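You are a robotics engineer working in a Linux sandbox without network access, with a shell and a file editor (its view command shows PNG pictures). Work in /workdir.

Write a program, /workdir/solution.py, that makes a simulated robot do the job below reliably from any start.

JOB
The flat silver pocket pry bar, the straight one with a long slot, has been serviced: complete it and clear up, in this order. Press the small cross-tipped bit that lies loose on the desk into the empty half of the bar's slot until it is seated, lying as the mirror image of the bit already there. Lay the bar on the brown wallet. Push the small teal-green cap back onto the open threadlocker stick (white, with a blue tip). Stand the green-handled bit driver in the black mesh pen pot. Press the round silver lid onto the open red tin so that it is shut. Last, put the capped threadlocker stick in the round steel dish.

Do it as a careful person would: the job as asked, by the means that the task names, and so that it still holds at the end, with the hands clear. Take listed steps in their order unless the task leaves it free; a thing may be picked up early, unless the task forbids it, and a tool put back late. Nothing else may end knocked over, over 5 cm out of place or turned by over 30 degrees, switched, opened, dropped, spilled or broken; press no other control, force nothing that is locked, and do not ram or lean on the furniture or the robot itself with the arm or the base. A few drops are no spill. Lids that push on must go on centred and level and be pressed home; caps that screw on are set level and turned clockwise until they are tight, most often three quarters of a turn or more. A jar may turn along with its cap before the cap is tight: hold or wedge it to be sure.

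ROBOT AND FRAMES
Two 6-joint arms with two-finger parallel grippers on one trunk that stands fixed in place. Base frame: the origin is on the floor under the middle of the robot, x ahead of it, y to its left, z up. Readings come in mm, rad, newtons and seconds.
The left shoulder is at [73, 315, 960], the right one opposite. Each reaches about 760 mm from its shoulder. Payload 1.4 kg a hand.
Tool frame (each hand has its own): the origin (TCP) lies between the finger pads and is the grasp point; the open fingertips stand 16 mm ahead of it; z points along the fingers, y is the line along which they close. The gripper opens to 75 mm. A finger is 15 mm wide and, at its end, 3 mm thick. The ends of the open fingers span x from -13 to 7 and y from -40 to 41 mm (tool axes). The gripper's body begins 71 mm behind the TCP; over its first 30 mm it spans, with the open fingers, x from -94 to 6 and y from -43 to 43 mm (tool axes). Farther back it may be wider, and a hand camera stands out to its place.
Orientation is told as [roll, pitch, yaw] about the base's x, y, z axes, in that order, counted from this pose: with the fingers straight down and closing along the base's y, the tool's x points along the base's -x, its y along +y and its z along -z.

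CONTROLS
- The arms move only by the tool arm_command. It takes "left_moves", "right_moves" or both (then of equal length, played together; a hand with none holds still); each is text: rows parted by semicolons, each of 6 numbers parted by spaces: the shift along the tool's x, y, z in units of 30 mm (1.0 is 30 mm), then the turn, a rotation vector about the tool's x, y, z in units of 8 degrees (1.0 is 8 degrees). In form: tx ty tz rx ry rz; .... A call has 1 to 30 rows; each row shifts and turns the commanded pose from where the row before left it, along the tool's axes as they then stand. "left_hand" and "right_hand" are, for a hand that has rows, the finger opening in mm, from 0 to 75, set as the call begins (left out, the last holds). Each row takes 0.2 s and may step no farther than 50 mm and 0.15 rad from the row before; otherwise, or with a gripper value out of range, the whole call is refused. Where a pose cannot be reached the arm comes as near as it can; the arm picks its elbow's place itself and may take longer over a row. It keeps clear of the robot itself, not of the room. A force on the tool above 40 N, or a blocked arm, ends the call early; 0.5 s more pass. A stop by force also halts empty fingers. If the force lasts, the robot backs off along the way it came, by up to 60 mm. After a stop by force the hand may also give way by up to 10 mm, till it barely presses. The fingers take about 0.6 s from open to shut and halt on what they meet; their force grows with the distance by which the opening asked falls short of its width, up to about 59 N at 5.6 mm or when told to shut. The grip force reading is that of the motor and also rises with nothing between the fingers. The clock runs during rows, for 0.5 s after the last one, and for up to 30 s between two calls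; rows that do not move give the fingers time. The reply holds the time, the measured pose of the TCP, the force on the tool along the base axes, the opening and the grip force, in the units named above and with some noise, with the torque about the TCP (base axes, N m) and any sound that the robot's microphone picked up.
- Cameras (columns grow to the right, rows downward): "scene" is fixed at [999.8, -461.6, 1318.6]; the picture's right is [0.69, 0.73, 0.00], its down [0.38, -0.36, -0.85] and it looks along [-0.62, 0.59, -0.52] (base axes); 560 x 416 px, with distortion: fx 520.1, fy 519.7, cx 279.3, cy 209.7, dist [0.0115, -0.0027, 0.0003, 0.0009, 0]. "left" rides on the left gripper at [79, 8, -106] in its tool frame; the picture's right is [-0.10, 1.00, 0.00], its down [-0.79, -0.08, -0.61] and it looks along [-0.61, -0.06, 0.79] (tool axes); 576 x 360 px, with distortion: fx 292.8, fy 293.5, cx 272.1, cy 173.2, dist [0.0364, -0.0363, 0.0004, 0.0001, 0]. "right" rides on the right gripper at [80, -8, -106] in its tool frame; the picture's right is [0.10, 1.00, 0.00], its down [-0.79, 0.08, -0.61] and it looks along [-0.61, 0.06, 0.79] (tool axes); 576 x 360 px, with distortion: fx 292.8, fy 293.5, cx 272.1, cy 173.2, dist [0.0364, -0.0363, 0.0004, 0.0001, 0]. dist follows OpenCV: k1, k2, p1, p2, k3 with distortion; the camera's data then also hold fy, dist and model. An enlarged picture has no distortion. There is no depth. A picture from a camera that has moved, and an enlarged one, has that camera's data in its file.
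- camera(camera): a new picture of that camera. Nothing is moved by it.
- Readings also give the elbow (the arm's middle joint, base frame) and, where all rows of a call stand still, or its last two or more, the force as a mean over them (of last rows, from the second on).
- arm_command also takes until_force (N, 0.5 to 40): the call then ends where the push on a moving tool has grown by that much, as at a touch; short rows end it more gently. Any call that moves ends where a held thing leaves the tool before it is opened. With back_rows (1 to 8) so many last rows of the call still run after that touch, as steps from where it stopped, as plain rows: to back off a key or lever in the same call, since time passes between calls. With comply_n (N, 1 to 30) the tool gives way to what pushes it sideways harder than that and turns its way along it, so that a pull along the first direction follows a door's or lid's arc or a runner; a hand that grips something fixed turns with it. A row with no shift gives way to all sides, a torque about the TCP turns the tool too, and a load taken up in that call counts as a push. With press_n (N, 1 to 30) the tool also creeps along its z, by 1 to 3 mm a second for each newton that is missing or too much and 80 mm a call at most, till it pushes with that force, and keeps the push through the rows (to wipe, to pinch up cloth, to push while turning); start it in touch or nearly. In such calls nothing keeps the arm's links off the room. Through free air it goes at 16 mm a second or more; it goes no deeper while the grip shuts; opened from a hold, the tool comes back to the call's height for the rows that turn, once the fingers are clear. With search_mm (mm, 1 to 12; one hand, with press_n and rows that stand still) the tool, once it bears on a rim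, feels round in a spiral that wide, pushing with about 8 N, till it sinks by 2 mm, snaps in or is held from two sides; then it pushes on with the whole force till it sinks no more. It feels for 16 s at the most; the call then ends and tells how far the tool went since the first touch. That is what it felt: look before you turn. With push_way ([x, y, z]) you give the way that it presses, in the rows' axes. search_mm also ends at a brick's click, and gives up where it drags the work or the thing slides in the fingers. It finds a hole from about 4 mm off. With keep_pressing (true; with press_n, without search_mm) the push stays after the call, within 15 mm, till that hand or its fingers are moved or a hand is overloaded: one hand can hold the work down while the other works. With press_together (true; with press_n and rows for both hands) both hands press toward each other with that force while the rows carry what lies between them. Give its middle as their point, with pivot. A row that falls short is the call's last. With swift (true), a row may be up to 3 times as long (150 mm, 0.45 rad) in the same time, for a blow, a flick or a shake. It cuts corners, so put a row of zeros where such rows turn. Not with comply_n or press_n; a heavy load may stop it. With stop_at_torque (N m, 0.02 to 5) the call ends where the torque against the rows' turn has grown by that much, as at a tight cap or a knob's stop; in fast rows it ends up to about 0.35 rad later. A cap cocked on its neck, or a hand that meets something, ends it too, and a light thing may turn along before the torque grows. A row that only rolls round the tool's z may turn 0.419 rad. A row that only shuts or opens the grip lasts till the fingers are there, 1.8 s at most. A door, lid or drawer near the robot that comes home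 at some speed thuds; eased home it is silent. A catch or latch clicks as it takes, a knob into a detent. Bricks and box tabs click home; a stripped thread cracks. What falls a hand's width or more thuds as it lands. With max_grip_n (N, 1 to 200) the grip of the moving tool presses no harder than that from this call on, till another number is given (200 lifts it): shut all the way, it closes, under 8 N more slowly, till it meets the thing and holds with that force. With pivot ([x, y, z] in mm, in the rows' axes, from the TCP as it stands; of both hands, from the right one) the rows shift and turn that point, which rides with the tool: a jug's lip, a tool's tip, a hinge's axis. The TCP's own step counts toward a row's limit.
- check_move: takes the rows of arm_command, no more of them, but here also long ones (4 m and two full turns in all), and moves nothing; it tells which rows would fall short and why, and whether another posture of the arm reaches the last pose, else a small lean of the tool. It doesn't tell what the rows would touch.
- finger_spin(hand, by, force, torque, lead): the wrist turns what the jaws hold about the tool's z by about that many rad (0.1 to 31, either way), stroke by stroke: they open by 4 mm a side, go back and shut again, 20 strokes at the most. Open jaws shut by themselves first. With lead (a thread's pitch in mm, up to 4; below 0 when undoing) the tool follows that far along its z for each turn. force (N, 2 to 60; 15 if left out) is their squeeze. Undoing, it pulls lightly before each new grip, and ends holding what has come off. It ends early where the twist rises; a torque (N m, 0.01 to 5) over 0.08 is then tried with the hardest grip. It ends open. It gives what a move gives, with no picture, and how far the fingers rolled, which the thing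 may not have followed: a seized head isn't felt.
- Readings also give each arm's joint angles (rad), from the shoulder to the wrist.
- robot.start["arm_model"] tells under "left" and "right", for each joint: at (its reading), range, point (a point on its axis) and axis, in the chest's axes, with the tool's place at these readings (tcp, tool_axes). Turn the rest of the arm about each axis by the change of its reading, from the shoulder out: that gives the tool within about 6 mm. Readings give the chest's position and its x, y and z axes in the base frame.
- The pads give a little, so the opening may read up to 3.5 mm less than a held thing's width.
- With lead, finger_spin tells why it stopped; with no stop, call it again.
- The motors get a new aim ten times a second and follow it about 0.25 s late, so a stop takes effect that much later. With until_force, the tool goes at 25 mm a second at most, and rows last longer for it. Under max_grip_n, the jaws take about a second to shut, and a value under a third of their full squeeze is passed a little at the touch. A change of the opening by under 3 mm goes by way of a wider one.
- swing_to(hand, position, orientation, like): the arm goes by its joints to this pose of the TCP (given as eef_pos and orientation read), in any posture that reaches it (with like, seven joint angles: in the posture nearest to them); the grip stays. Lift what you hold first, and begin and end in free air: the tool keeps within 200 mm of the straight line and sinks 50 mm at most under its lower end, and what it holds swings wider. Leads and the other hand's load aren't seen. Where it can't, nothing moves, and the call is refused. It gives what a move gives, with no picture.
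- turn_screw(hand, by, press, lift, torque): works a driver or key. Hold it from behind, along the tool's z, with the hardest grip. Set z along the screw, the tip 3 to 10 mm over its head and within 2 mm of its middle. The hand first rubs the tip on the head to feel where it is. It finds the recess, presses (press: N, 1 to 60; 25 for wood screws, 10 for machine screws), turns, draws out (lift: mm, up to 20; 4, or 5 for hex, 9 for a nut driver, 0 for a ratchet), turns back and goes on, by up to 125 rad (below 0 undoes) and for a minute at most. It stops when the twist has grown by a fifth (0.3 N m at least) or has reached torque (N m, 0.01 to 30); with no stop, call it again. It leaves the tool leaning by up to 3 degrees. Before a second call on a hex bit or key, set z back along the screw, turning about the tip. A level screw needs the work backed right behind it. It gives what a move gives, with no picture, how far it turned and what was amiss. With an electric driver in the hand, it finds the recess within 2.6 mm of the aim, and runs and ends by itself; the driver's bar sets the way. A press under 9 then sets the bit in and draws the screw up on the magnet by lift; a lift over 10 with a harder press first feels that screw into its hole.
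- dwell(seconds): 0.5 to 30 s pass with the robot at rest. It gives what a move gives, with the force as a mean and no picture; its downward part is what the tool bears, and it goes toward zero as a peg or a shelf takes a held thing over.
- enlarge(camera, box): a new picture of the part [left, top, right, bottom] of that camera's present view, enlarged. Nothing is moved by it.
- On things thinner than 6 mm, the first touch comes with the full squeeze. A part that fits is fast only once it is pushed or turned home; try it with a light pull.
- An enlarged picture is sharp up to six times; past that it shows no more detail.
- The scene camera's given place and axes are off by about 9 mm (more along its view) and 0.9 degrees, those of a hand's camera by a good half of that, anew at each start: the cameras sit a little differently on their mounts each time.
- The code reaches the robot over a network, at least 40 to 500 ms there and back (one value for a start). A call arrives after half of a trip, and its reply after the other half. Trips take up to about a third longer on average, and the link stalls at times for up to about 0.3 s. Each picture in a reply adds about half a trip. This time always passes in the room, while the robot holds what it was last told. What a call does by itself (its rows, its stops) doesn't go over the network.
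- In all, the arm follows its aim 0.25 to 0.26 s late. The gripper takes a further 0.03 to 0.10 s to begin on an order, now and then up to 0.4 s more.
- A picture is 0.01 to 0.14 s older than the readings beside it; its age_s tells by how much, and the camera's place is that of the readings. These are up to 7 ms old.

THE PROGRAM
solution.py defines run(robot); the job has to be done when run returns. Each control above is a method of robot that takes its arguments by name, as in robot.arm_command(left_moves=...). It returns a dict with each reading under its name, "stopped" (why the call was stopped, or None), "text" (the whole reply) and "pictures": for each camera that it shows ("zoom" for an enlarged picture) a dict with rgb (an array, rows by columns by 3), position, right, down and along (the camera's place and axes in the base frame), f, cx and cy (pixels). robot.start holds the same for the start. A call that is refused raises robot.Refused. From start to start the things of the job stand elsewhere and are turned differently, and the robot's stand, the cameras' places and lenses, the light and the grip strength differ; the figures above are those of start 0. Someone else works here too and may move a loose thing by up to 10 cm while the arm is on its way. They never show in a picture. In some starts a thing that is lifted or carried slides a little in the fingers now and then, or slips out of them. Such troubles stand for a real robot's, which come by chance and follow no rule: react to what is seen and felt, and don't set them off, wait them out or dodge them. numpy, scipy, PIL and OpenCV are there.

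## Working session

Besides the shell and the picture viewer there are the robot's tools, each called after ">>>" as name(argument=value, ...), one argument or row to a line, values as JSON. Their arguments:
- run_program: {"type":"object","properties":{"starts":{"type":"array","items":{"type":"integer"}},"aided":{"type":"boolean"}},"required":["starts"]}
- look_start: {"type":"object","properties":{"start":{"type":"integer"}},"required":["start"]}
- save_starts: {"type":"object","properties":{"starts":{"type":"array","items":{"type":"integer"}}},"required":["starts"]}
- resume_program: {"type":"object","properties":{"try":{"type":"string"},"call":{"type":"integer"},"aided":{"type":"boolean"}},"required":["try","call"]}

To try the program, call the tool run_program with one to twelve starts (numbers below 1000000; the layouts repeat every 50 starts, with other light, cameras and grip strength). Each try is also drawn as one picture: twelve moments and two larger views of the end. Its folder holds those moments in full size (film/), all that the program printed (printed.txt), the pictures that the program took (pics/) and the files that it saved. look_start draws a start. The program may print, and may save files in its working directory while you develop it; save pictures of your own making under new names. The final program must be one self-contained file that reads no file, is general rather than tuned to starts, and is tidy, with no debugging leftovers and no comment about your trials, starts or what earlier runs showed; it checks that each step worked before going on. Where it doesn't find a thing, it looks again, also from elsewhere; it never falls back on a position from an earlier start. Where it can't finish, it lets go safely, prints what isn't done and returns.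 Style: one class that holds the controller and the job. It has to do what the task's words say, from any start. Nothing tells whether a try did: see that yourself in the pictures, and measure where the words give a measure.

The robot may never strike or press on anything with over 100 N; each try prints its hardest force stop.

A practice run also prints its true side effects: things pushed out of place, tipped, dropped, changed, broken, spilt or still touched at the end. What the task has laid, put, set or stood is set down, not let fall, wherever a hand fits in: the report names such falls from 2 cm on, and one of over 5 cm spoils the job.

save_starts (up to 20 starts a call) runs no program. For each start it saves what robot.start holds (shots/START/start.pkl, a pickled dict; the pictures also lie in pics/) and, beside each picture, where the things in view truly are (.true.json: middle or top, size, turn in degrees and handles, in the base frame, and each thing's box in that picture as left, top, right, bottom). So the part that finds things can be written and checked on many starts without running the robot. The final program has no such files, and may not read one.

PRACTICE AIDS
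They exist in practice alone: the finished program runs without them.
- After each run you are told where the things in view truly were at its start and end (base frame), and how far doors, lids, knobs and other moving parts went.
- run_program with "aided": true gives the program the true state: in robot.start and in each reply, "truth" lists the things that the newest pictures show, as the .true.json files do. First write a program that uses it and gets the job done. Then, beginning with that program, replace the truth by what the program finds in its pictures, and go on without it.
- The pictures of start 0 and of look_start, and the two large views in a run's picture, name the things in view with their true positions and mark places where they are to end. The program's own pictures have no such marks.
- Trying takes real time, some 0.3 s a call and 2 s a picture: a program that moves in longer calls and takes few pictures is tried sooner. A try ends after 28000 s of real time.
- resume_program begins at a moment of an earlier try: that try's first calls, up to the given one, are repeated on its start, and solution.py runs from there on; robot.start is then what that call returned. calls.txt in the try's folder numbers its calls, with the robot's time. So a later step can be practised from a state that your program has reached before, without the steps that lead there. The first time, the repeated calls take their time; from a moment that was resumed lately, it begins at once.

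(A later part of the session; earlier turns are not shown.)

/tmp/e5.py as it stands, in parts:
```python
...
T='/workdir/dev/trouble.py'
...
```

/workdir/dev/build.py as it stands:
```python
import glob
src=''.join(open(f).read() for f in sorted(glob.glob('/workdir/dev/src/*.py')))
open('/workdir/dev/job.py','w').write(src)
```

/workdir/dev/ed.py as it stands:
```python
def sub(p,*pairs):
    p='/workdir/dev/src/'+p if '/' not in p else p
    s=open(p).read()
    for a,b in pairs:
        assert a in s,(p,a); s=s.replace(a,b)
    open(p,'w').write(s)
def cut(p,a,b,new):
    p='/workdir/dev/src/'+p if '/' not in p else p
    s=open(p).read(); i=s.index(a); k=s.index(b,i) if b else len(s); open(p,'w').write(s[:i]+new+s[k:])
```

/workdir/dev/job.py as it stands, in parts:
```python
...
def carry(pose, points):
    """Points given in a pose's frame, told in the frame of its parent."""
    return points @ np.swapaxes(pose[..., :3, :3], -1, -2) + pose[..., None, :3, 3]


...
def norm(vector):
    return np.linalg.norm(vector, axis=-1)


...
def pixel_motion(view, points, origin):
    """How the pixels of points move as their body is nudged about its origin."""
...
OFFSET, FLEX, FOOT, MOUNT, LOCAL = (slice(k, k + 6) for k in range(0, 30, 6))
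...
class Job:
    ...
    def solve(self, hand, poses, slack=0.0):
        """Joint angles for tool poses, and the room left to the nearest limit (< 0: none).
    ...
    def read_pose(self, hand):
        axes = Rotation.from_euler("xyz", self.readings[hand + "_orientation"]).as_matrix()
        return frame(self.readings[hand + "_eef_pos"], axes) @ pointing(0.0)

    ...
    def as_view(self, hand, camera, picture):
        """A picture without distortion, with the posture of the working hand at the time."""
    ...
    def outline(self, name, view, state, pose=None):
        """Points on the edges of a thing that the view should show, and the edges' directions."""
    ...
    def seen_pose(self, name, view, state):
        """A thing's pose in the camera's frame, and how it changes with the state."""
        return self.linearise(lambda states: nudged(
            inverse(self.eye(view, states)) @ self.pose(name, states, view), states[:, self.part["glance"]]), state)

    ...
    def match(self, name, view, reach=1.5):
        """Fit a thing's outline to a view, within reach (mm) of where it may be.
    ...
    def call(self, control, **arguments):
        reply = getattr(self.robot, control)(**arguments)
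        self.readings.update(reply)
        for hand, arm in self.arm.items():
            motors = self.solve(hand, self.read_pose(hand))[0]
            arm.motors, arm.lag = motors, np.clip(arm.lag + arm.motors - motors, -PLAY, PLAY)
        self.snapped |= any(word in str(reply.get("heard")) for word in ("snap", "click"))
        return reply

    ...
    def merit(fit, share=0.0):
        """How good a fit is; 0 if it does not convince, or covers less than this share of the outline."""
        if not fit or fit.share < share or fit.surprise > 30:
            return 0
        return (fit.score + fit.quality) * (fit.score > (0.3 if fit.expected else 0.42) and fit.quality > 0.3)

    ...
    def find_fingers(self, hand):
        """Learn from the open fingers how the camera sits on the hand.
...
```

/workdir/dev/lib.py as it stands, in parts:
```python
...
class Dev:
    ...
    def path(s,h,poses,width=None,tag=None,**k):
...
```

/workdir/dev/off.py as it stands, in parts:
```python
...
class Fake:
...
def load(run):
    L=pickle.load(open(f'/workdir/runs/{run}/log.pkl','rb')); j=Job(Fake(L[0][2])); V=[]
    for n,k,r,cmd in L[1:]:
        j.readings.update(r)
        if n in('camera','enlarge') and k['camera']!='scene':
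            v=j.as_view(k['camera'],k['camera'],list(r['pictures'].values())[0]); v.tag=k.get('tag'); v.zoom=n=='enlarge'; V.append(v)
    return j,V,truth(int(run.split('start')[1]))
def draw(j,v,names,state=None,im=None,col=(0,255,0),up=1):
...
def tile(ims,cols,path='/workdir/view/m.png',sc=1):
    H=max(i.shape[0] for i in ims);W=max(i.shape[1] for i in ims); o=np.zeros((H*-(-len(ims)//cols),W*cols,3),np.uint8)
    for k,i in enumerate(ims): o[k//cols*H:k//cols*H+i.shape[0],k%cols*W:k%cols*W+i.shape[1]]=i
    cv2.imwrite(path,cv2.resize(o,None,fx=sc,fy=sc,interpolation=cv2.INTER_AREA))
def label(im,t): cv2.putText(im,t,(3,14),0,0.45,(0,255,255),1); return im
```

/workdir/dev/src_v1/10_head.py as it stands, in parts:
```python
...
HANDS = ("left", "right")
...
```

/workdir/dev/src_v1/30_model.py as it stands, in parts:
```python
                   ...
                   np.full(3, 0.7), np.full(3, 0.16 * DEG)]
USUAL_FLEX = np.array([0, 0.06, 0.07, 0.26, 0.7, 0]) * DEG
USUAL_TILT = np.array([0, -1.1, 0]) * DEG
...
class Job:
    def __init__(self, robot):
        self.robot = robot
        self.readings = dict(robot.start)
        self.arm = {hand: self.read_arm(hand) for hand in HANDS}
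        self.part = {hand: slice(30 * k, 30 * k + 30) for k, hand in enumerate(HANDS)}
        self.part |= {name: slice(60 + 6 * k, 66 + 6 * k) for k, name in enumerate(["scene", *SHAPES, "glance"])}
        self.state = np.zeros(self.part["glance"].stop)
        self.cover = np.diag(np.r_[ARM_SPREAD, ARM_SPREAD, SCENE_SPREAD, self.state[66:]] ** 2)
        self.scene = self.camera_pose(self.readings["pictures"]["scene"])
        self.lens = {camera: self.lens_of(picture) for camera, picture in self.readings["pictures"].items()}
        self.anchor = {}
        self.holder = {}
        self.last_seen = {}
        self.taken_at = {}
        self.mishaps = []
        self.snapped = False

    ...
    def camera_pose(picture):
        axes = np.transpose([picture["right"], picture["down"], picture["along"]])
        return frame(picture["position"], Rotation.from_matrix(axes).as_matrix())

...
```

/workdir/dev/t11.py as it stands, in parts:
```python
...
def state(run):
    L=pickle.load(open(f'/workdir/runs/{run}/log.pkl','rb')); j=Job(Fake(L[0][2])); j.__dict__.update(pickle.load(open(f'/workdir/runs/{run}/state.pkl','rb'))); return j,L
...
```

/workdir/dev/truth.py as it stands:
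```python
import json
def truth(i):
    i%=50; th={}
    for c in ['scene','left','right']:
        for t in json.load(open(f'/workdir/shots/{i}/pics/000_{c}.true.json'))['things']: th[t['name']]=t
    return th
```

```bash
cd /workdir; cp dev/final_v1.py solution.py; for d in runs/044_*; do echo $d; cat $d/out.txt | awk '/MOUNT/{print; next} {printf "%s %s %s | ", $7,$8,$10; if(++n%5==0) print ""}'; done
```

```text
runs/044_start25
sc0.79 q0.78 su3 | sc0.80 q0.78 su0 | sc0.64 q0.80 su4 | sc0.78 q0.88 su4 | sc0.79 q0.80 su4 | 
sc0.63 q0.80 su4 | sc0.82 q0.80 su3 | sc0.63 q0.80 su0 | sc0.78 q0.88 su0 | sc0.76 q0.83 su1 | 
sc0.76 q0.89 su4 | sc0.80 q0.80 su4 | sc0.62 q0.80 su0 | sc0.78 q0.89 su0 | sc0.79 q0.82 su1 | 
sc0.76 q0.83 su4 | sc0.81 q0.81 su3 | sc0.63 q0.80 su0 | sc0.79 q0.89 su0 | sc0.77 q0.82 su1 | 
 11    18 MOUNT left [-2.01  4.84  7.83]
sc0.71 q0.78 su2 | sc0.70 q0.78 su0 | sc0.82 q0.93 su2 | sc0.67 q0.65 su2 | sc0.88 q0.89 su4 | 
sc0.83 q0.93 su3 | sc0.70 q0.78 su1 | sc0.83 q0.93 su1 | sc0.68 q0.64 su1 | sc0.88 q0.90 su1 | 
sc0.68 q0.67 su3 | sc0.73 q0.75 su0 | sc0.82 q0.93 su1 | sc0.68 q0.67 su0 | sc0.89 q0.90 su1 | 
sc0.87 q0.91 su3 | sc0.70 q0.77 su1 | sc0.83 q0.92 su1 | sc0.69 q0.67 su1 | sc0.88 q0.91 su0 | 
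 20    38 MOUNT right [ 7.26 -0.04  0.65]
runs/044_start34
sc0.83 q0.94 su3 | sc0.83 q0.94 su0 | sc0.84 q0.87 su0 | sc0.69 q0.86 su0 | sc0.70 q0.85 su0 | 
sc0.85 q0.88 su2 | sc0.83 q0.95 su1 | sc0.85 q0.88 su0 | sc0.70 q0.84 su0 | sc0.69 q0.86 su0 | 
sc0.70 q0.87 su2 | sc0.83 q0.94 su1 | sc0.85 q0.87 su0 | sc0.72 q0.87 su0 | sc0.70 q0.85 su0 | 
sc0.67 q0.85 su3 | sc0.83 q0.94 su0 | sc0.84 q0.88 su0 | sc0.70 q0.86 su0 | sc0.70 q0.84 su0 | 
 11    17 MOUNT left [ 4.18  5.18 -3.24]
sc0.59 q0.57 su5 | sc0.65 q0.57 su0 | sc0.46 q0.39 su26 | sc0.60 q0.64 su18 | sc0.69 q0.88 su31 | 
sc0.52 q0.85 su10 | sc0.66 q0.79 su1 | sc0.73 q0.86 su1 | sc0.76 q0.80 su1 | sc0.91 q0.93 su2 | 
sc0.68 q0.80 su10 | sc0.66 q0.78 su1 | sc0.72 q0.85 su1 | sc0.77 q0.79 su1 | sc0.92 q0.93 su2 | 
sc0.81 q0.92 su11 | sc0.64 q0.79 su1 | sc0.72 q0.86 su1 | sc0.75 q0.84 su1 | sc0.91 q0.92 su1 | 
 20    37 MOUNT right [-1.18 -0.61 14.84]
runs/044_start43
sc0.88 q0.92 su3 | sc0.88 q0.92 su0 | sc0.62 q0.68 su1 | sc0.88 q0.95 su1 | sc0.70 q0.74 su0 | 
sc0.62 q0.70 su2 | sc0.88 q0.90 su1 | sc0.62 q0.70 su0 | sc0.88 q0.95 su2 | sc0.72 q0.75 su1 | 
sc0.87 q0.95 su3 | sc0.89 q0.92 su0 | sc0.62 q0.68 su0 | sc0.90 q0.95 su0 | sc0.72 q0.75 su0 | 
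sc0.68 q0.75 su3 | sc0.87 q0.92 su0 | sc0.61 q0.68 su1 | sc0.89 q0.95 su1 | sc0.70 q0.75 su0 | 
 11    19 MOUNT left [3.04 5.57 2.27]
sc0.73 q0.87 su5 | sc0.76 q0.87 su0 | sc0.83 q0.90 su1 | sc0.83 q0.92 su1 | sc0.89 q0.93 su1 | 
sc0.74 q0.90 su5 | sc0.74 q0.86 su0 | sc0.80 q0.91 su0 | sc0.81 q0.91 su0 | sc0.89 q0.93 su1 | 
sc0.79 q0.91 su5 | sc0.74 q0.87 su0 | sc0.80 q0.91 su0 | sc0.84 q0.92 su0 | sc0.89 q0.93 su0 | 
sc0.87 q0.94 su5 | sc0.74 q0.86 su0 | sc0.80 q0.90 su0 | sc0.83 q0.92 su0 | sc0.88 q0.93 su0 | 
 20    41 MOUNT right [-7.44  1.78  7.6 ]
runs/044_start46
sc0.55 q0.48 su6 | sc0.53 q0.49 su0 | sc0.34 q0.41 su2 | sc0.36 q0.35 su4 | sc0.44 q0.42 su1 | 
sc0.40 q0.56 su5 | sc0.62 q0.63 su1 | sc0.37 q0.36 su1 | sc0.34 q0.54 su7 | sc0.62 q0.64 su1 | 
sc0.42 q0.39 su2 | sc0.54 q0.58 su4 | sc0.52 q0.59 su1 | sc0.40 q0.55 su32 | sc0.63 q0.54 su15 | 
sc0.56 q0.59 su0 |  11    20 MOUNT left [1.05 0.61 0.54]
sc0.72 q0.80 su6 | sc0.75 q0.80 su0 | sc0.80 q0.87 su1 | sc0.73 q0.84 su1 | 
sc0.86 q0.90 su3 | sc0.77 q0.88 su6 | sc0.75 q0.80 su1 | sc0.81 q0.89 su0 | sc0.71 q0.85 su1 | 
sc0.86 q0.90 su1 | sc0.68 q0.87 su6 | sc0.73 q0.78 su1 | sc0.80 q0.82 su0 | sc0.72 q0.88 su0 | 
sc0.86 q0.88 su1 | sc0.85 q0.90 su6 | sc0.74 q0.78 su2 | sc0.80 q0.82 su1 | sc0.71 q0.85 su1 | 
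sc0.86 q0.89 su0 |  20    41 MOUNT right [  1.52  -4.2  -10.93]
```

```bash
cd /workdir; cmp solution.py dev/final_v1.py && echo same; python - <<'E'
import cv2,numpy as np,glob
f=sorted(glob.glob('runs/044_start46/ov/*.jpg'))[:4]; print(f)
ims=[cv2.resize(cv2.imread(k),(768,480)) for k in f]
cv2.imwrite('view/m.png',np.vstack([np.hstack(ims[:2]),np.hstack(ims[2:])]))
E
grep -n "def edge_field" -A16 dev/src/10_head.py
```

```text
same
['runs/044_start46/ov/011.jpg', 'runs/044_start46/ov/020.jpg']
165:def edge_field(image, floor=None):
166-    """Per pixel, the doubled angle of the gradient; edges well above the floor all count alike."""
167-    layers = cv2.split(cv2.GaussianBlur(image, (0, 0), 0.9))
168-    slopes = [(cv2.Sobel(layer, -1, 1, 0), cv2.Sobel(layer, -1, 0, 1)) for layer in layers]
169-    xx, xy, yy = (sum(slope[i] * slope[k] for slope in slopes) / len(layers) for i, k in ((0, 0), (0, 1), (1, 1)))
170-    strength = xx + yy + (floor or 3 * np.median(xx + yy) + 0.02)
171-    return cv2.merge([(xx - yy) / strength, 2 * xy / strength])
172-
173-
174-def ramp(value, low, high):
175-    return np.clip((value - low) / (high - low), 0, 1)
176-
177-
178-def cues(tones):
179-    """Per pixel, how well it shows each colour, and how much lighter it is than what is around."""
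180-    red, green, blue = cv2.split(cv2.GaussianBlur(tones, (0, 0), 0.8))
181-    warm, cold = red - green, blue - greenTraceback (most recent call last):
  File "<stdin>", line 4, in <module>
    return _nx.concatenate(arrs, 1, dtype=dtype, casting=casting)
           ~~~~~~~~~~~~~~~^^^^^^^^^^^^^^^^^^^^^^^^^^^^^^^^^^^^^^^
ValueError: need at least one array to concatenate
```

View /workdir/view/m.png

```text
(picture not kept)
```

```bash
cd /tmp/w; cat > t.py <<'E'
import sys; sys.path.insert(0,'/workdir/dev')
from off import *
import time
def views(run,hand):
    L=pickle.load(open(f'/workdir/runs/{run}/log.pkl','rb')); j=Job(Fake(L[0][2])); V=[]
    for n,k,r,cmd in L[1:]:
        j.readings.update(r)
        for hh,arm in j.arm.items(): arm.motors=j.solve(hh,j.read_pose(hh))[0]
        if n=='enlarge' and k['camera']==hand: V.append(j.as_view(hand,hand,r['pictures']['zoom']))
    return j,V
if __name__=='__main__':
    j,V=views('044_start46','left'); ims=[]
    for v in V:
        f=j.match('fingers',v); im=draw(j,v,['fingers'],col=(0,0,255)); draw(j,v,['fingers'],f.state,im)
        ims.append(label(im,'%.2f %.2f %s'%(f.score,f.quality,f.state[j.part['left']][MOUNT][:3].round(1))))
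        seen,slopes=j.seen_pose('fingers',v,j.state); p,d,s=j.outline('fingers',v,j.state)
        m=pixel_motion(v,carry(seen,p),seen[:3,3])@np.linalg.cholesky(slopes@j.cover@slopes.T)
        b,sz,_=np.linalg.svd((m-m.mean(0)).reshape(-1,6),full_matrices=False); b=(b*sz).T.reshape(6,-1,2); print(norm(b).max(1), norm(m.mean(0)).max(), v.f/carry(seen,p)[:,2].mean())
    tile(ims,2,sc=1.3)
E
python t.py
```

```text
[8.06 3.28 2.37 2.33 0.3  0.29] 20.78554528797666 3.9991806479749883
[8.06 3.28 2.37 2.33 0.3  0.29] 20.78554538864184 3.9991806479749896
[8.06 3.28 2.37 2.33 0.3  0.29] 20.785545680440066 3.9991806479749856
[8.06 3.28 2.37 2.33 0.3  0.29] 20.785545267357197 3.9991806479749923
```

View /workdir/view/m.png

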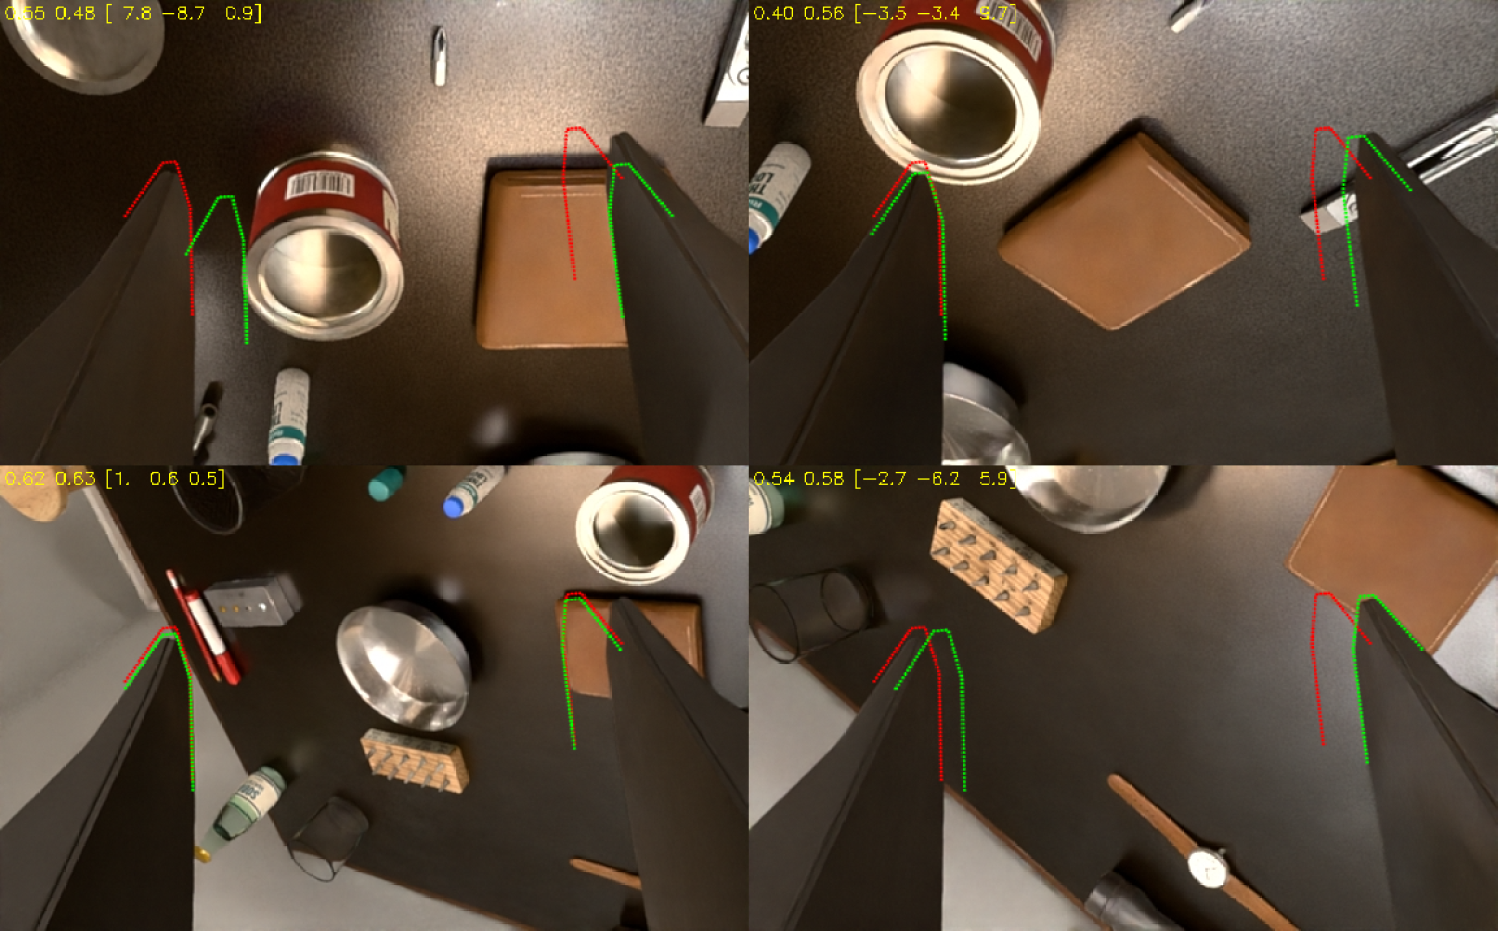

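```bash
cd /tmp/w; grep -n "def nudged" -A6 /workdir/dev/src/10_head.py; python - <<'E'
import sys; sys.path.insert(0,'/workdir/dev')
from ed import sub
sub('30_model.py',("USUAL_FLEX =","ALONG_VIEW_SPREAD = 8.5\nUSUAL_FLEX ="),
("""        self.scene = self.camera_pose(""","""        for hand, arm in self.arm.items():
            along = np.zeros_like(self.state)
            along[self.part[hand]][MOUNT][:3] = ALONG_VIEW_SPREAD * arm.mount[:3, 2]
            self.cover += np.outer(along, along)
        self.scene = self.camera_pose("""))
E
cat > t2.py <<'E'
from t import *
import glob
def solve(j,V,hand):
    it=iter(V); j.follow=lambda *a:None; j.picture=lambda *a:next(it); t=time.time(); j.find_fingers(hand); t=time.time()-t
    m=j.state[j.part[hand]][MOUNT][:3]
    print(hand,m.round(1),'along %.1f'%(m@j.arm[hand].mount[:3,2]),[round(j.merit(j.match('fingers',v)),2) for v in V],'%.1fs'%t)
ims=[]
for s in (46,34,25,43):
    for h in HANDS:
        j,V=views('044_start%d'%s,h); solve(j,V,h)
        if (s,h) in((46,'left'),(34,'right')): ims+=[draw(j,v,['fingers']) for v in V[:2]]
tile(ims,2,sc=1.2)
for run in sorted(glob.glob('/workdir/runs/03[4-9]_*')+glob.glob('/workdir/runs/04[01]_*')):
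    run=run.split('/')[-1]
    try: L=pickle.load(open(f'/workdir/runs/{run}/log.pkl','rb'))
    except Exception: continue
    if L[0] is None: continue
    j=Job(Fake(L[0][2])); out=run; done=set()
    for n,k,r,cmd in L[1:22]:
        j.readings.update(r)
        for hh,arm in j.arm.items(): arm.motors=j.solve(hh,j.read_pose(hh))[0]
        if n=='enlarge' and k['camera'] in HANDS and k['camera'] not in done:
            h=k['camera']; done.add(h); v=j.as_view(h,h,r['pictures']['zoom']); f=j.match('fingers',v)
            out+=' | %.2f %.2f su%.0f al %5.1f'%(f.score,f.quality,f.surprise,f.state[j.part[h]][MOUNT][:3]@j.arm[h].mount[:3,2])
    print(out,flush=True)
E
timeout 150 python t2.py
```

```text
65:def nudged(pose, change):
66-    """A pose shifted and turned about its own origin, along its parent's axes."""
67-    return frame(pose[..., :3, 3] + change[..., :3], spin(change[..., 3:]) @ pose[..., :3, :3])
68-
69-
70-def change_from(old, new):
71-    """The inverse of nudged."""
left [-6.2 -4.3 12.8] along 14.1 [np.float64(1.78), np.float64(1.59), np.float64(1.77), np.float64(1.58)] 1.6s
right [  2.1  -4.6 -11.2] along -10.4 [np.float64(1.52), np.float64(1.63), np.float64(1.57), np.float64(1.77)] 1.5s
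left [ 4.7  4.7 -3.6] along -6.0 [np.float64(1.77), np.float64(1.74), np.float64(1.56), np.float64(1.56)] 1.5s
right [-1.7 -0.6 15.6] along 13.4 [np.float64(1.47), np.float64(1.58), np.float64(1.61), np.float64(1.84)] 1.5s
left [-2.4  4.7  8.2] along 7.6 [np.float64(1.57), np.float64(1.45), np.float64(1.66), np.float64(1.59)] 1.5s
right [ 7.4 -0.1  0.4] along -4.2 [np.float64(1.47), np.float64(1.74), np.float64(1.36), np.float64(1.79)] 1.4s
left [3.1 5.6 2.3] along -0.4 [np.float64(1.81), np.float64(1.3), np.float64(1.84), np.float64(1.46)] 1.3s
right [-7.9  1.8  8.2] along 11.5 [np.float64(1.64), np.float64(1.74), np.float64(1.74), np.float64(1.84)] 1.4s
034_start0 | 0.86 0.89 su1 al   4.0 | 0.78 0.87 su1 al  -2.1
034_start21 | 0.86 0.95 su0 al  -1.4 | 0.75 0.87 su2 al  -0.3
034_start24 | 0.90 0.90 su1 al   2.8 | 0.68 0.77 su1 al   1.2
034_start26 | 0.87 0.93 su0 al  -1.0 | 0.77 0.84 su1 al  -3.0
034_start27 | 0.74 0.88 su4 al   9.7 | 0.71 0.81 su1 al  -3.4
034_start28 | 0.76 0.94 su5 al -11.9 | 0.80 0.90 su3 al   4.4
034_start29 | 0.85 0.88 su2 al  -6.4 | 0.78 0.88 su2 al -10.7
034_start3 | 0.79 0.93 su1 al  -3.7 | 0.79 0.89 su1 al   2.8
034_start31 | 0.87 0.92 su1 al   1.3 | 0.69 0.83 su0 al  -0.5
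035_start0 | 0.86 0.88 su1 al   4.1 | 0.79 0.88 su1 al  -2.0
035_start19 | 0.79 0.81 su1 al   0.1 | 0.89 0.91 su1 al   2.7
035_start23 | 0.94 0.96 su2 al  -6.9 | 0.66 0.89 su1 al  -2.6
035_start25 | 0.83 0.78 su3 al   7.6 | 0.73 0.85 su2 al  -4.8
035_start3 | 0.79 0.90 su1 al  -3.6 | 0.79 0.85 su1 al   2.6
035_start5 | 0.82 0.90 su1 al   3.3 | 0.87 0.92 su1 al   3.7
037_start19 | 0.78 0.80 su1 al   0.1 | 0.90 0.93 su1 al   2.7
037_start23 | 0.94 0.96 su2 al  -6.9 | 0.64 0.86 su1 al  -2.5
037_start25 | 0.83 0.83 su3 al   7.5 | 0.68 0.75 su2 al  -5.0
037_start32 | 0.87 0.92 su0 al   1.8 | 0.84 0.84 su1 al  -3.3
037_start33 | 0.71 0.87 su3 al  -6.9 | 0.87 0.94 su1 al   4.4
037_start35 | 0.81 0.78 su2 al   7.3 | 0.79 0.85 su1 al   3.6
037_start37 | 0.85 0.94 su1 al  -8.2 | 0.81 0.92 su2 al  -2.3
037_start38 | 0.89 0.90 su3 al  -3.6 | 0.84 0.93 su1 al   0.6
037_start39 | 0.82 0.90 su1 al   1.4 | 0.75 0.85 su2 al  -5.6
037_start5 | 0.82 0.89 su1 al   3.3 | 0.87 0.91 su1 al   3.7
038_start32 | 0.87 0.93 su0 al   1.8 | 0.83 0.83 su1 al  -3.3
038_start5 | 0.79 0.86 su1 al   3.3 | 0.87 0.91 su1 al   3.7
039_start32 | 0.87 0.93 su0 al   1.8 | 0.83 0.87 su1 al  -3.2
039_start5 | 0.81 0.89 su1 al   3.3 | 0.87 0.91 su1 al   3.7
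040_start50 | 0.88 0.94 su2 al   9.6 | 0.88 0.93 su2 al   9.3
040_start53 | 0.81 0.90 su1 al  -4.2 | 0.84 0.90 su1 al   5.5
040_start55 | 0.79 0.91 su2 al  -4.5 | 0.83 0.89 su1 al  -1.3
040_start58 | 0.77 0.91 su2 al -10.1 | 0.62 0.82 su2 al  -4.8
040_start62 | 0.88 0.92 su3 al  12.8 | 0.71 0.84 su1 al  -5.6
040_start64 | 0.85 0.92 su3 al   9.2 | 0.80 0.87 su1 al  -9.0
040_start69 | 0.81 0.92 su1 al  -0.9 | 0.87 0.89 su1 al  -0.5
040_start72 | 0.91 0.96 su0 al   1.3 | 0.86 0.89 su2 al   8.5
040_start73 | 0.90 0.96 su1 al  -5.2 | 0.68 0.77 su0 al  -1.7
040_start80 | 0.81 0.91 su3 al -10.6 | 0.82 0.91 su2 al   4.3
040_start86 | 0.85 0.90 su2 al  -9.1 | 0.64 0.80 su1 al   1.2
041_start55 | 0.80 0.91 su2 al  -4.5 | 0.84 0.89 su1 al  -1.3
041_start58 | 0.75 0.92 su2 al -10.1 | 0.63 0.72 su2 al  -4.6
```

View /workdir/view/m.png

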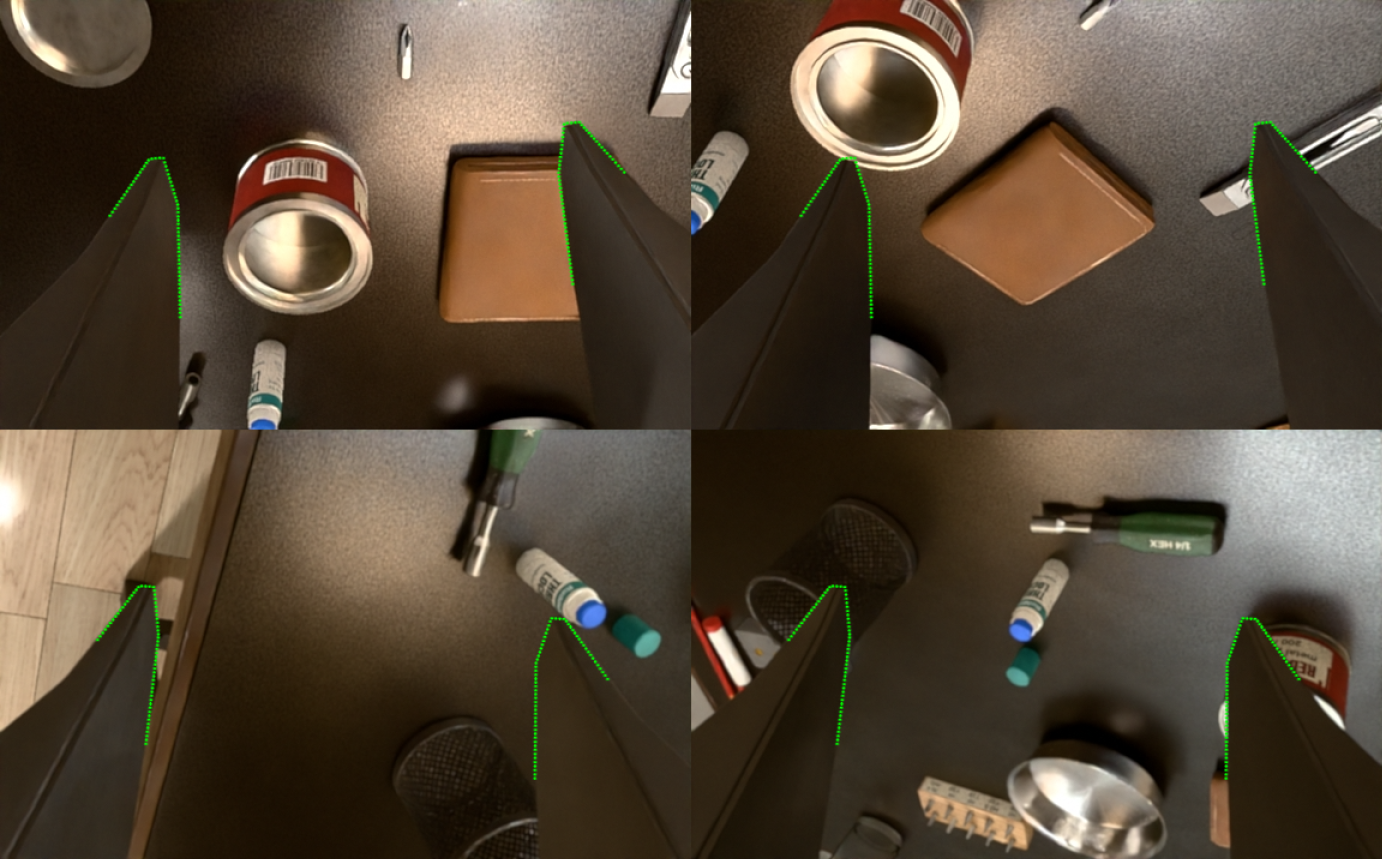

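```bash
cd /workdir; python dev/build.py; cp dev/job.py solution.py; cp dev/job.py dev/final_v2.py; diff dev/final_v1.py solution.py; awk 'length>120' solution.py | wc -l; python -c "import ast;ast.parse(open('solution.py').read())"; grep -n "^import\|^from\|open(" solution.py
```

```text
394a395
> ALONG_VIEW_SPREAD = 8.5
430a432,435
>         for hand, arm in self.arm.items():
>             along = np.zeros_like(self.state)
>             along[self.part[hand]][MOUNT][:3] = ALONG_VIEW_SPREAD * arm.mount[:3, 2]
>             self.cover += np.outer(along, along)
1218a1224,1243
>     def find_fingers(self, hand):
>         """Learn from the open fingers how the camera sits on the hand.
> 
>         Edges behind them can mislead, so the fit is taken that holds best against several backgrounds.
>         """
>         views = []
>         for posture in SURVEY[hand]:
>             self.follow(hand, [posture], 38)
>             views.append(self.picture(hand, "fingers"))
>         start = self.belief()
>         best = 0, start
>         for view in views:
>             self.accept(start)
>             fit = self.match("fingers", view)
>             if self.merit(fit, 0.45):
>                 self.accept(fit)
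>                 checks = [self.match("fingers", other) for other in views]
>                 best = max(best, (sum(map(self.merit, [fit, *checks])), fit), key=FIRST)
>         self.accept(best[1])
> 
1224a1250,1251
>             if self.width(hand) > 70:
>                 self.find_fingers(hand)
1227,1228d1253
<                 if self.width(hand) > 70:
<                     self.track("fingers", self.picture(hand, "fingers"))
0
8:from contextlib import suppress
9:from functools import cache
10:from itertools import islice
11:from operator import itemgetter
12:from types import SimpleNamespace
14:import cv2
15:import numpy as np
16:from numpy.lib.stride_tricks import sliding_window_view
17:from scipy.spatial import ConvexHull
18:from scipy.spatial.transform import Rotation
```

>>> run_program(
  starts=[46,134],
)

```text
start 46: the program ran to its end; ended at 551 s after 321 calls; force stops 0; side effects: none; picture: runs/045_start46/film.png
truly, at the start (base frame, mm): pocket pry bar middle [470.0, 329.0, 764.0], turned -47.0 degrees; wallet middle [535.0, 172.0, 769.0], turned -45.0 degrees; threadlocker stick middle [491.0, -6.0, 794.0], turned -44.0 degrees; magnetic bit handle middle [488.0, -110.0, 771.0], turned 113.0 degrees; pen pot middle [622.0, -190.0, 809.0], turned 75.0 degrees; lever-lid tin middle [421.0, 102.0, 789.0], turned 122.0 degrees; steel parts dish middle [709.0, 35.0, 781.0], turned 122.0 degrees; notch screw middle [446.0, 356.0, 767.0], turned -47.0 degrees; pry bar cover plate middle [462.0, 338.0, 768.0], turned -47.0 degrees; socket-end screw middle [429.0, 374.0, 767.0], turned -47.0 degrees; flat bit middle [463.0, 337.0, 766.0], turned -47.0 degrees; tip-end screw middle [503.0, 293.0, 767.0], turned -47.0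 degrees; cross bit middle [400.0, 202.0, 763.0], turned -45.0 degrees; tin lid middle [276.0, 106.0, 764.0], turned -45.0 degrees; threadlocker cap middle [562.0, -74.0, 772.0], turned -45.0 degrees; bunch of keys middle [629.0, 544.0, 763.0], turned -15.0 degrees
truly, at the end (base frame, mm): pocket pry bar middle [535.0, 172.0, 782.0], turned -45.0 degrees; wallet middle [535.0, 172.0, 769.0], turned -45.0 degrees; threadlocker stick middle [676.0, 35.0, 808.0], turned -2.0 degrees; magnetic bit handle middle [621.0, -185.0, 825.0], turned -64.0 degrees; pen pot middle [622.0, -190.0, 809.0], turned 75.0 degrees; lever-lid tin middle [356.0, 43.0, 789.0], turned 122.0 degrees; steel parts dish middle [709.0, 35.0, 781.0], turned 122.0 degrees; vernier calliper middle [65.0, 562.0, 763.0], turned -45.0 degrees; bunch of keys middle [629.0, 544.0, 763.0], turned -15.0 degrees; socket-end screw middle [492.0, 216.0, 785.0], turned -45.0 degrees; polishing cloth middle [353.0, 821.0, 761.0]; pry bar cover plate middle [526.0, 181.0, 786.0], turned -45.0 degrees; flat bit middle [527.0, 180.0, 784.0], turned -45.0 degrees; coin middle [686.0, 622.0, 761.0], turned -45.0 degrees; coin middle [707.0, 587.0, 761.0], turned -45.0 degrees; cross bit middle [550.0, 157.0, 783.0], turned -45.0 degrees
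the tin is not where it was
All done.

start 134: the program ran to its end; ended at 502 s after 342 calls; force stops 0; side effects: none; picture: runs/045_start134/film.png
truly, at the start (base frame, mm): pocket pry bar middle [595.0, 383.0, 764.0], turned -47.0 degrees; wallet middle [612.0, 218.0, 769.0], turned -38.0 degrees; threadlocker stick middle [598.0, -70.0, 794.0], turned -11.0 degrees; magnetic bit handle middle [525.0, -71.0, 771.0], turned -38.0 degrees; pen pot middle [715.0, -173.0, 809.0], turned 69.0 degrees; lever-lid tin middle [508.0, 78.0, 789.0], turned -29.0 degrees; steel parts dish middle [742.0, 120.0, 781.0], turned -45.0 degrees; vernier calliper middle [189.0, 615.0, 763.0], turned -45.0 degrees; calliper slide middle [164.0, 657.0, 764.0], slid to -0.0 (shut 0.0, open 100.0); polishing cloth middle [424.0, 821.0, 761.0]; pry bar cover plate middle [587.0, 391.0, 768.0], turned -47.0 degrees; kitchen scale middle [173.0, 887.0, 769.0], turned -43.0 degrees; cross bit middle [523.0, 255.0, 763.0], turned -45.0 degrees; bunch of keys middle [700.0, 544.0, 763.0], turned -15.0 degrees; threadlocker cap middle [686.0, -21.0, 772.0], turned -45.0 degrees; tin lid middle [346.0, 106.0, 764.0], turned -45.0 degrees
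truly, at the end (base frame, mm): pocket pry bar middle [609.0, 218.0, 782.0], turned 7.0 degrees; wallet middle [612.0, 218.0, 769.0], turned -38.0 degrees; threadlocker stick middle [708.0, 120.0, 808.0], turned -3.0 degrees; magnetic bit handle middle [713.0, -170.0, 825.0], turned -78.0 degrees; pen pot middle [715.0, -173.0, 809.0], turned 69.0 degrees; lever-lid tin middle [508.0, 78.0, 789.0], turned -29.0 degrees; steel parts dish middle [742.0, 120.0, 781.0], turned -45.0 degrees; vernier calliper middle [189.0, 615.0, 763.0], turned -45.0 degrees; calliper slide middle [164.0, 657.0, 764.0], slid to -0.0 (shut 0.0, open 100.0); polishing cloth middle [424.0, 821.0, 761.0]; bunch of keys middle [700.0, 544.0, 763.0], turned -15.0 degrees; pry bar cover plate middle [597.0, 216.0, 786.0], turned 7.0 degrees; flat bit middle [598.0, 216.0, 784.0], turned 7.0 degrees; cross bit middle [630.0, 220.0, 783.0], turned 7.0 degrees; tip-end screw middle [657.0, 224.0, 785.0], turned 7.0 degrees
truly, parts that move: calliper slide slides from 0 (shut) to 100 (open) mm: -0 at the start, -0 to -0 on the way, -0 at the end
All done.
```

```bash
cd /workdir; for d in runs/045_*; do echo $d; cat $d/printed.txt; done
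```

```text
runs/045_start134
All done.
runs/045_start46
the tin is not where it was
All done.
```

```bash
cd /workdir; for d in runs/040_* runs/042_* runs/043_* runs/044_* runs/045_*; do echo $d $(stat -c '%y' $d/pics/000_scene.png | cut -c12-19) $(stat -c '%y' $d/solution.py | cut -c12-19) $(stat -c '%y' $d/film.png | cut -c12-19) $(wc -l < $d/calls.txt); done; uptime; ps aux --sort=-%cpu | head -5 | cut -c1-150
```

```text
runs/040_start50 00:00:00 15:55:48 00:00:00 346
runs/040_start53 00:00:00 15:55:48 00:00:00 290
runs/040_start55 00:00:00 15:55:51 00:00:00 377
runs/040_start58 00:00:00 15:55:51 00:00:00 277
runs/040_start62 00:00:00 15:54:37 00:00:00 297
runs/040_start64 00:00:00 15:57:09 00:00:00 323
runs/040_start69 00:00:00 15:54:37 00:00:00 294
runs/040_start72 00:00:00 15:54:37 00:00:00 255
runs/040_start73 00:00:00 15:54:38 00:00:00 324
runs/040_start80 00:00:00 15:57:11 00:00:00 304
runs/040_start86 00:00:00 15:57:13 00:00:00 277
runs/042_start40 00:00:00 18:07:33 00:00:00 265
runs/042_start41 00:00:00 18:06:21 00:00:00 296
runs/042_start42 00:00:00 18:05:10 00:00:00 469
runs/042_start43 00:00:00 18:06:19 00:00:00 323
runs/042_start44 00:00:00 18:05:09 00:00:00 374
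runs/042_start45 00:00:00 18:07:31 00:00:00 276
runs/042_start46 00:00:00 18:06:17 00:00:00 599
runs/042_start47 00:00:00 18:05:09 00:00:00 346
runs/042_start48 00:00:00 18:06:23 00:00:00 284
runs/042_start49 00:00:00 18:05:08 00:00:00 338
runs/043_start46 00:00:00 19:04:10 00:00:00 114
runs/044_start25 00:00:00 19:13:16 00:00:00 20
runs/044_start34 00:00:00 19:13:10 00:00:00 20
runs/044_start43 00:00:00 19:13:06 00:00:00 20
runs/044_start46 00:00:00 19:13:05 00:00:00 20
runs/045_start134 00:00:00 19:20:37 00:00:00 342
runs/045_start46 00:00:00 19:20:33 00:00:00 321
 19:41:26 up  7:42,  0 users,  load average: 0.06, 0.04, 0.07
USER       PID %CPU %MEM    VSZ   RSS TTY      STAT START   TIME COMMAND
agent     6046  3.4  0.0   5520  2744 ?        S    19:41   0:00 bash /dev/fd/3
root         1  0.4  0.3  65704 13448 ?        S<Ll 11:59   1:51 /process_api --firecracker-init --addr 0.0.0.0:2024 --max-ws-buffer-size 32768 --bloc
root      4754  0.3  0.0      0     0 ?        I    17:09   0:34 [kdamond.0]
```

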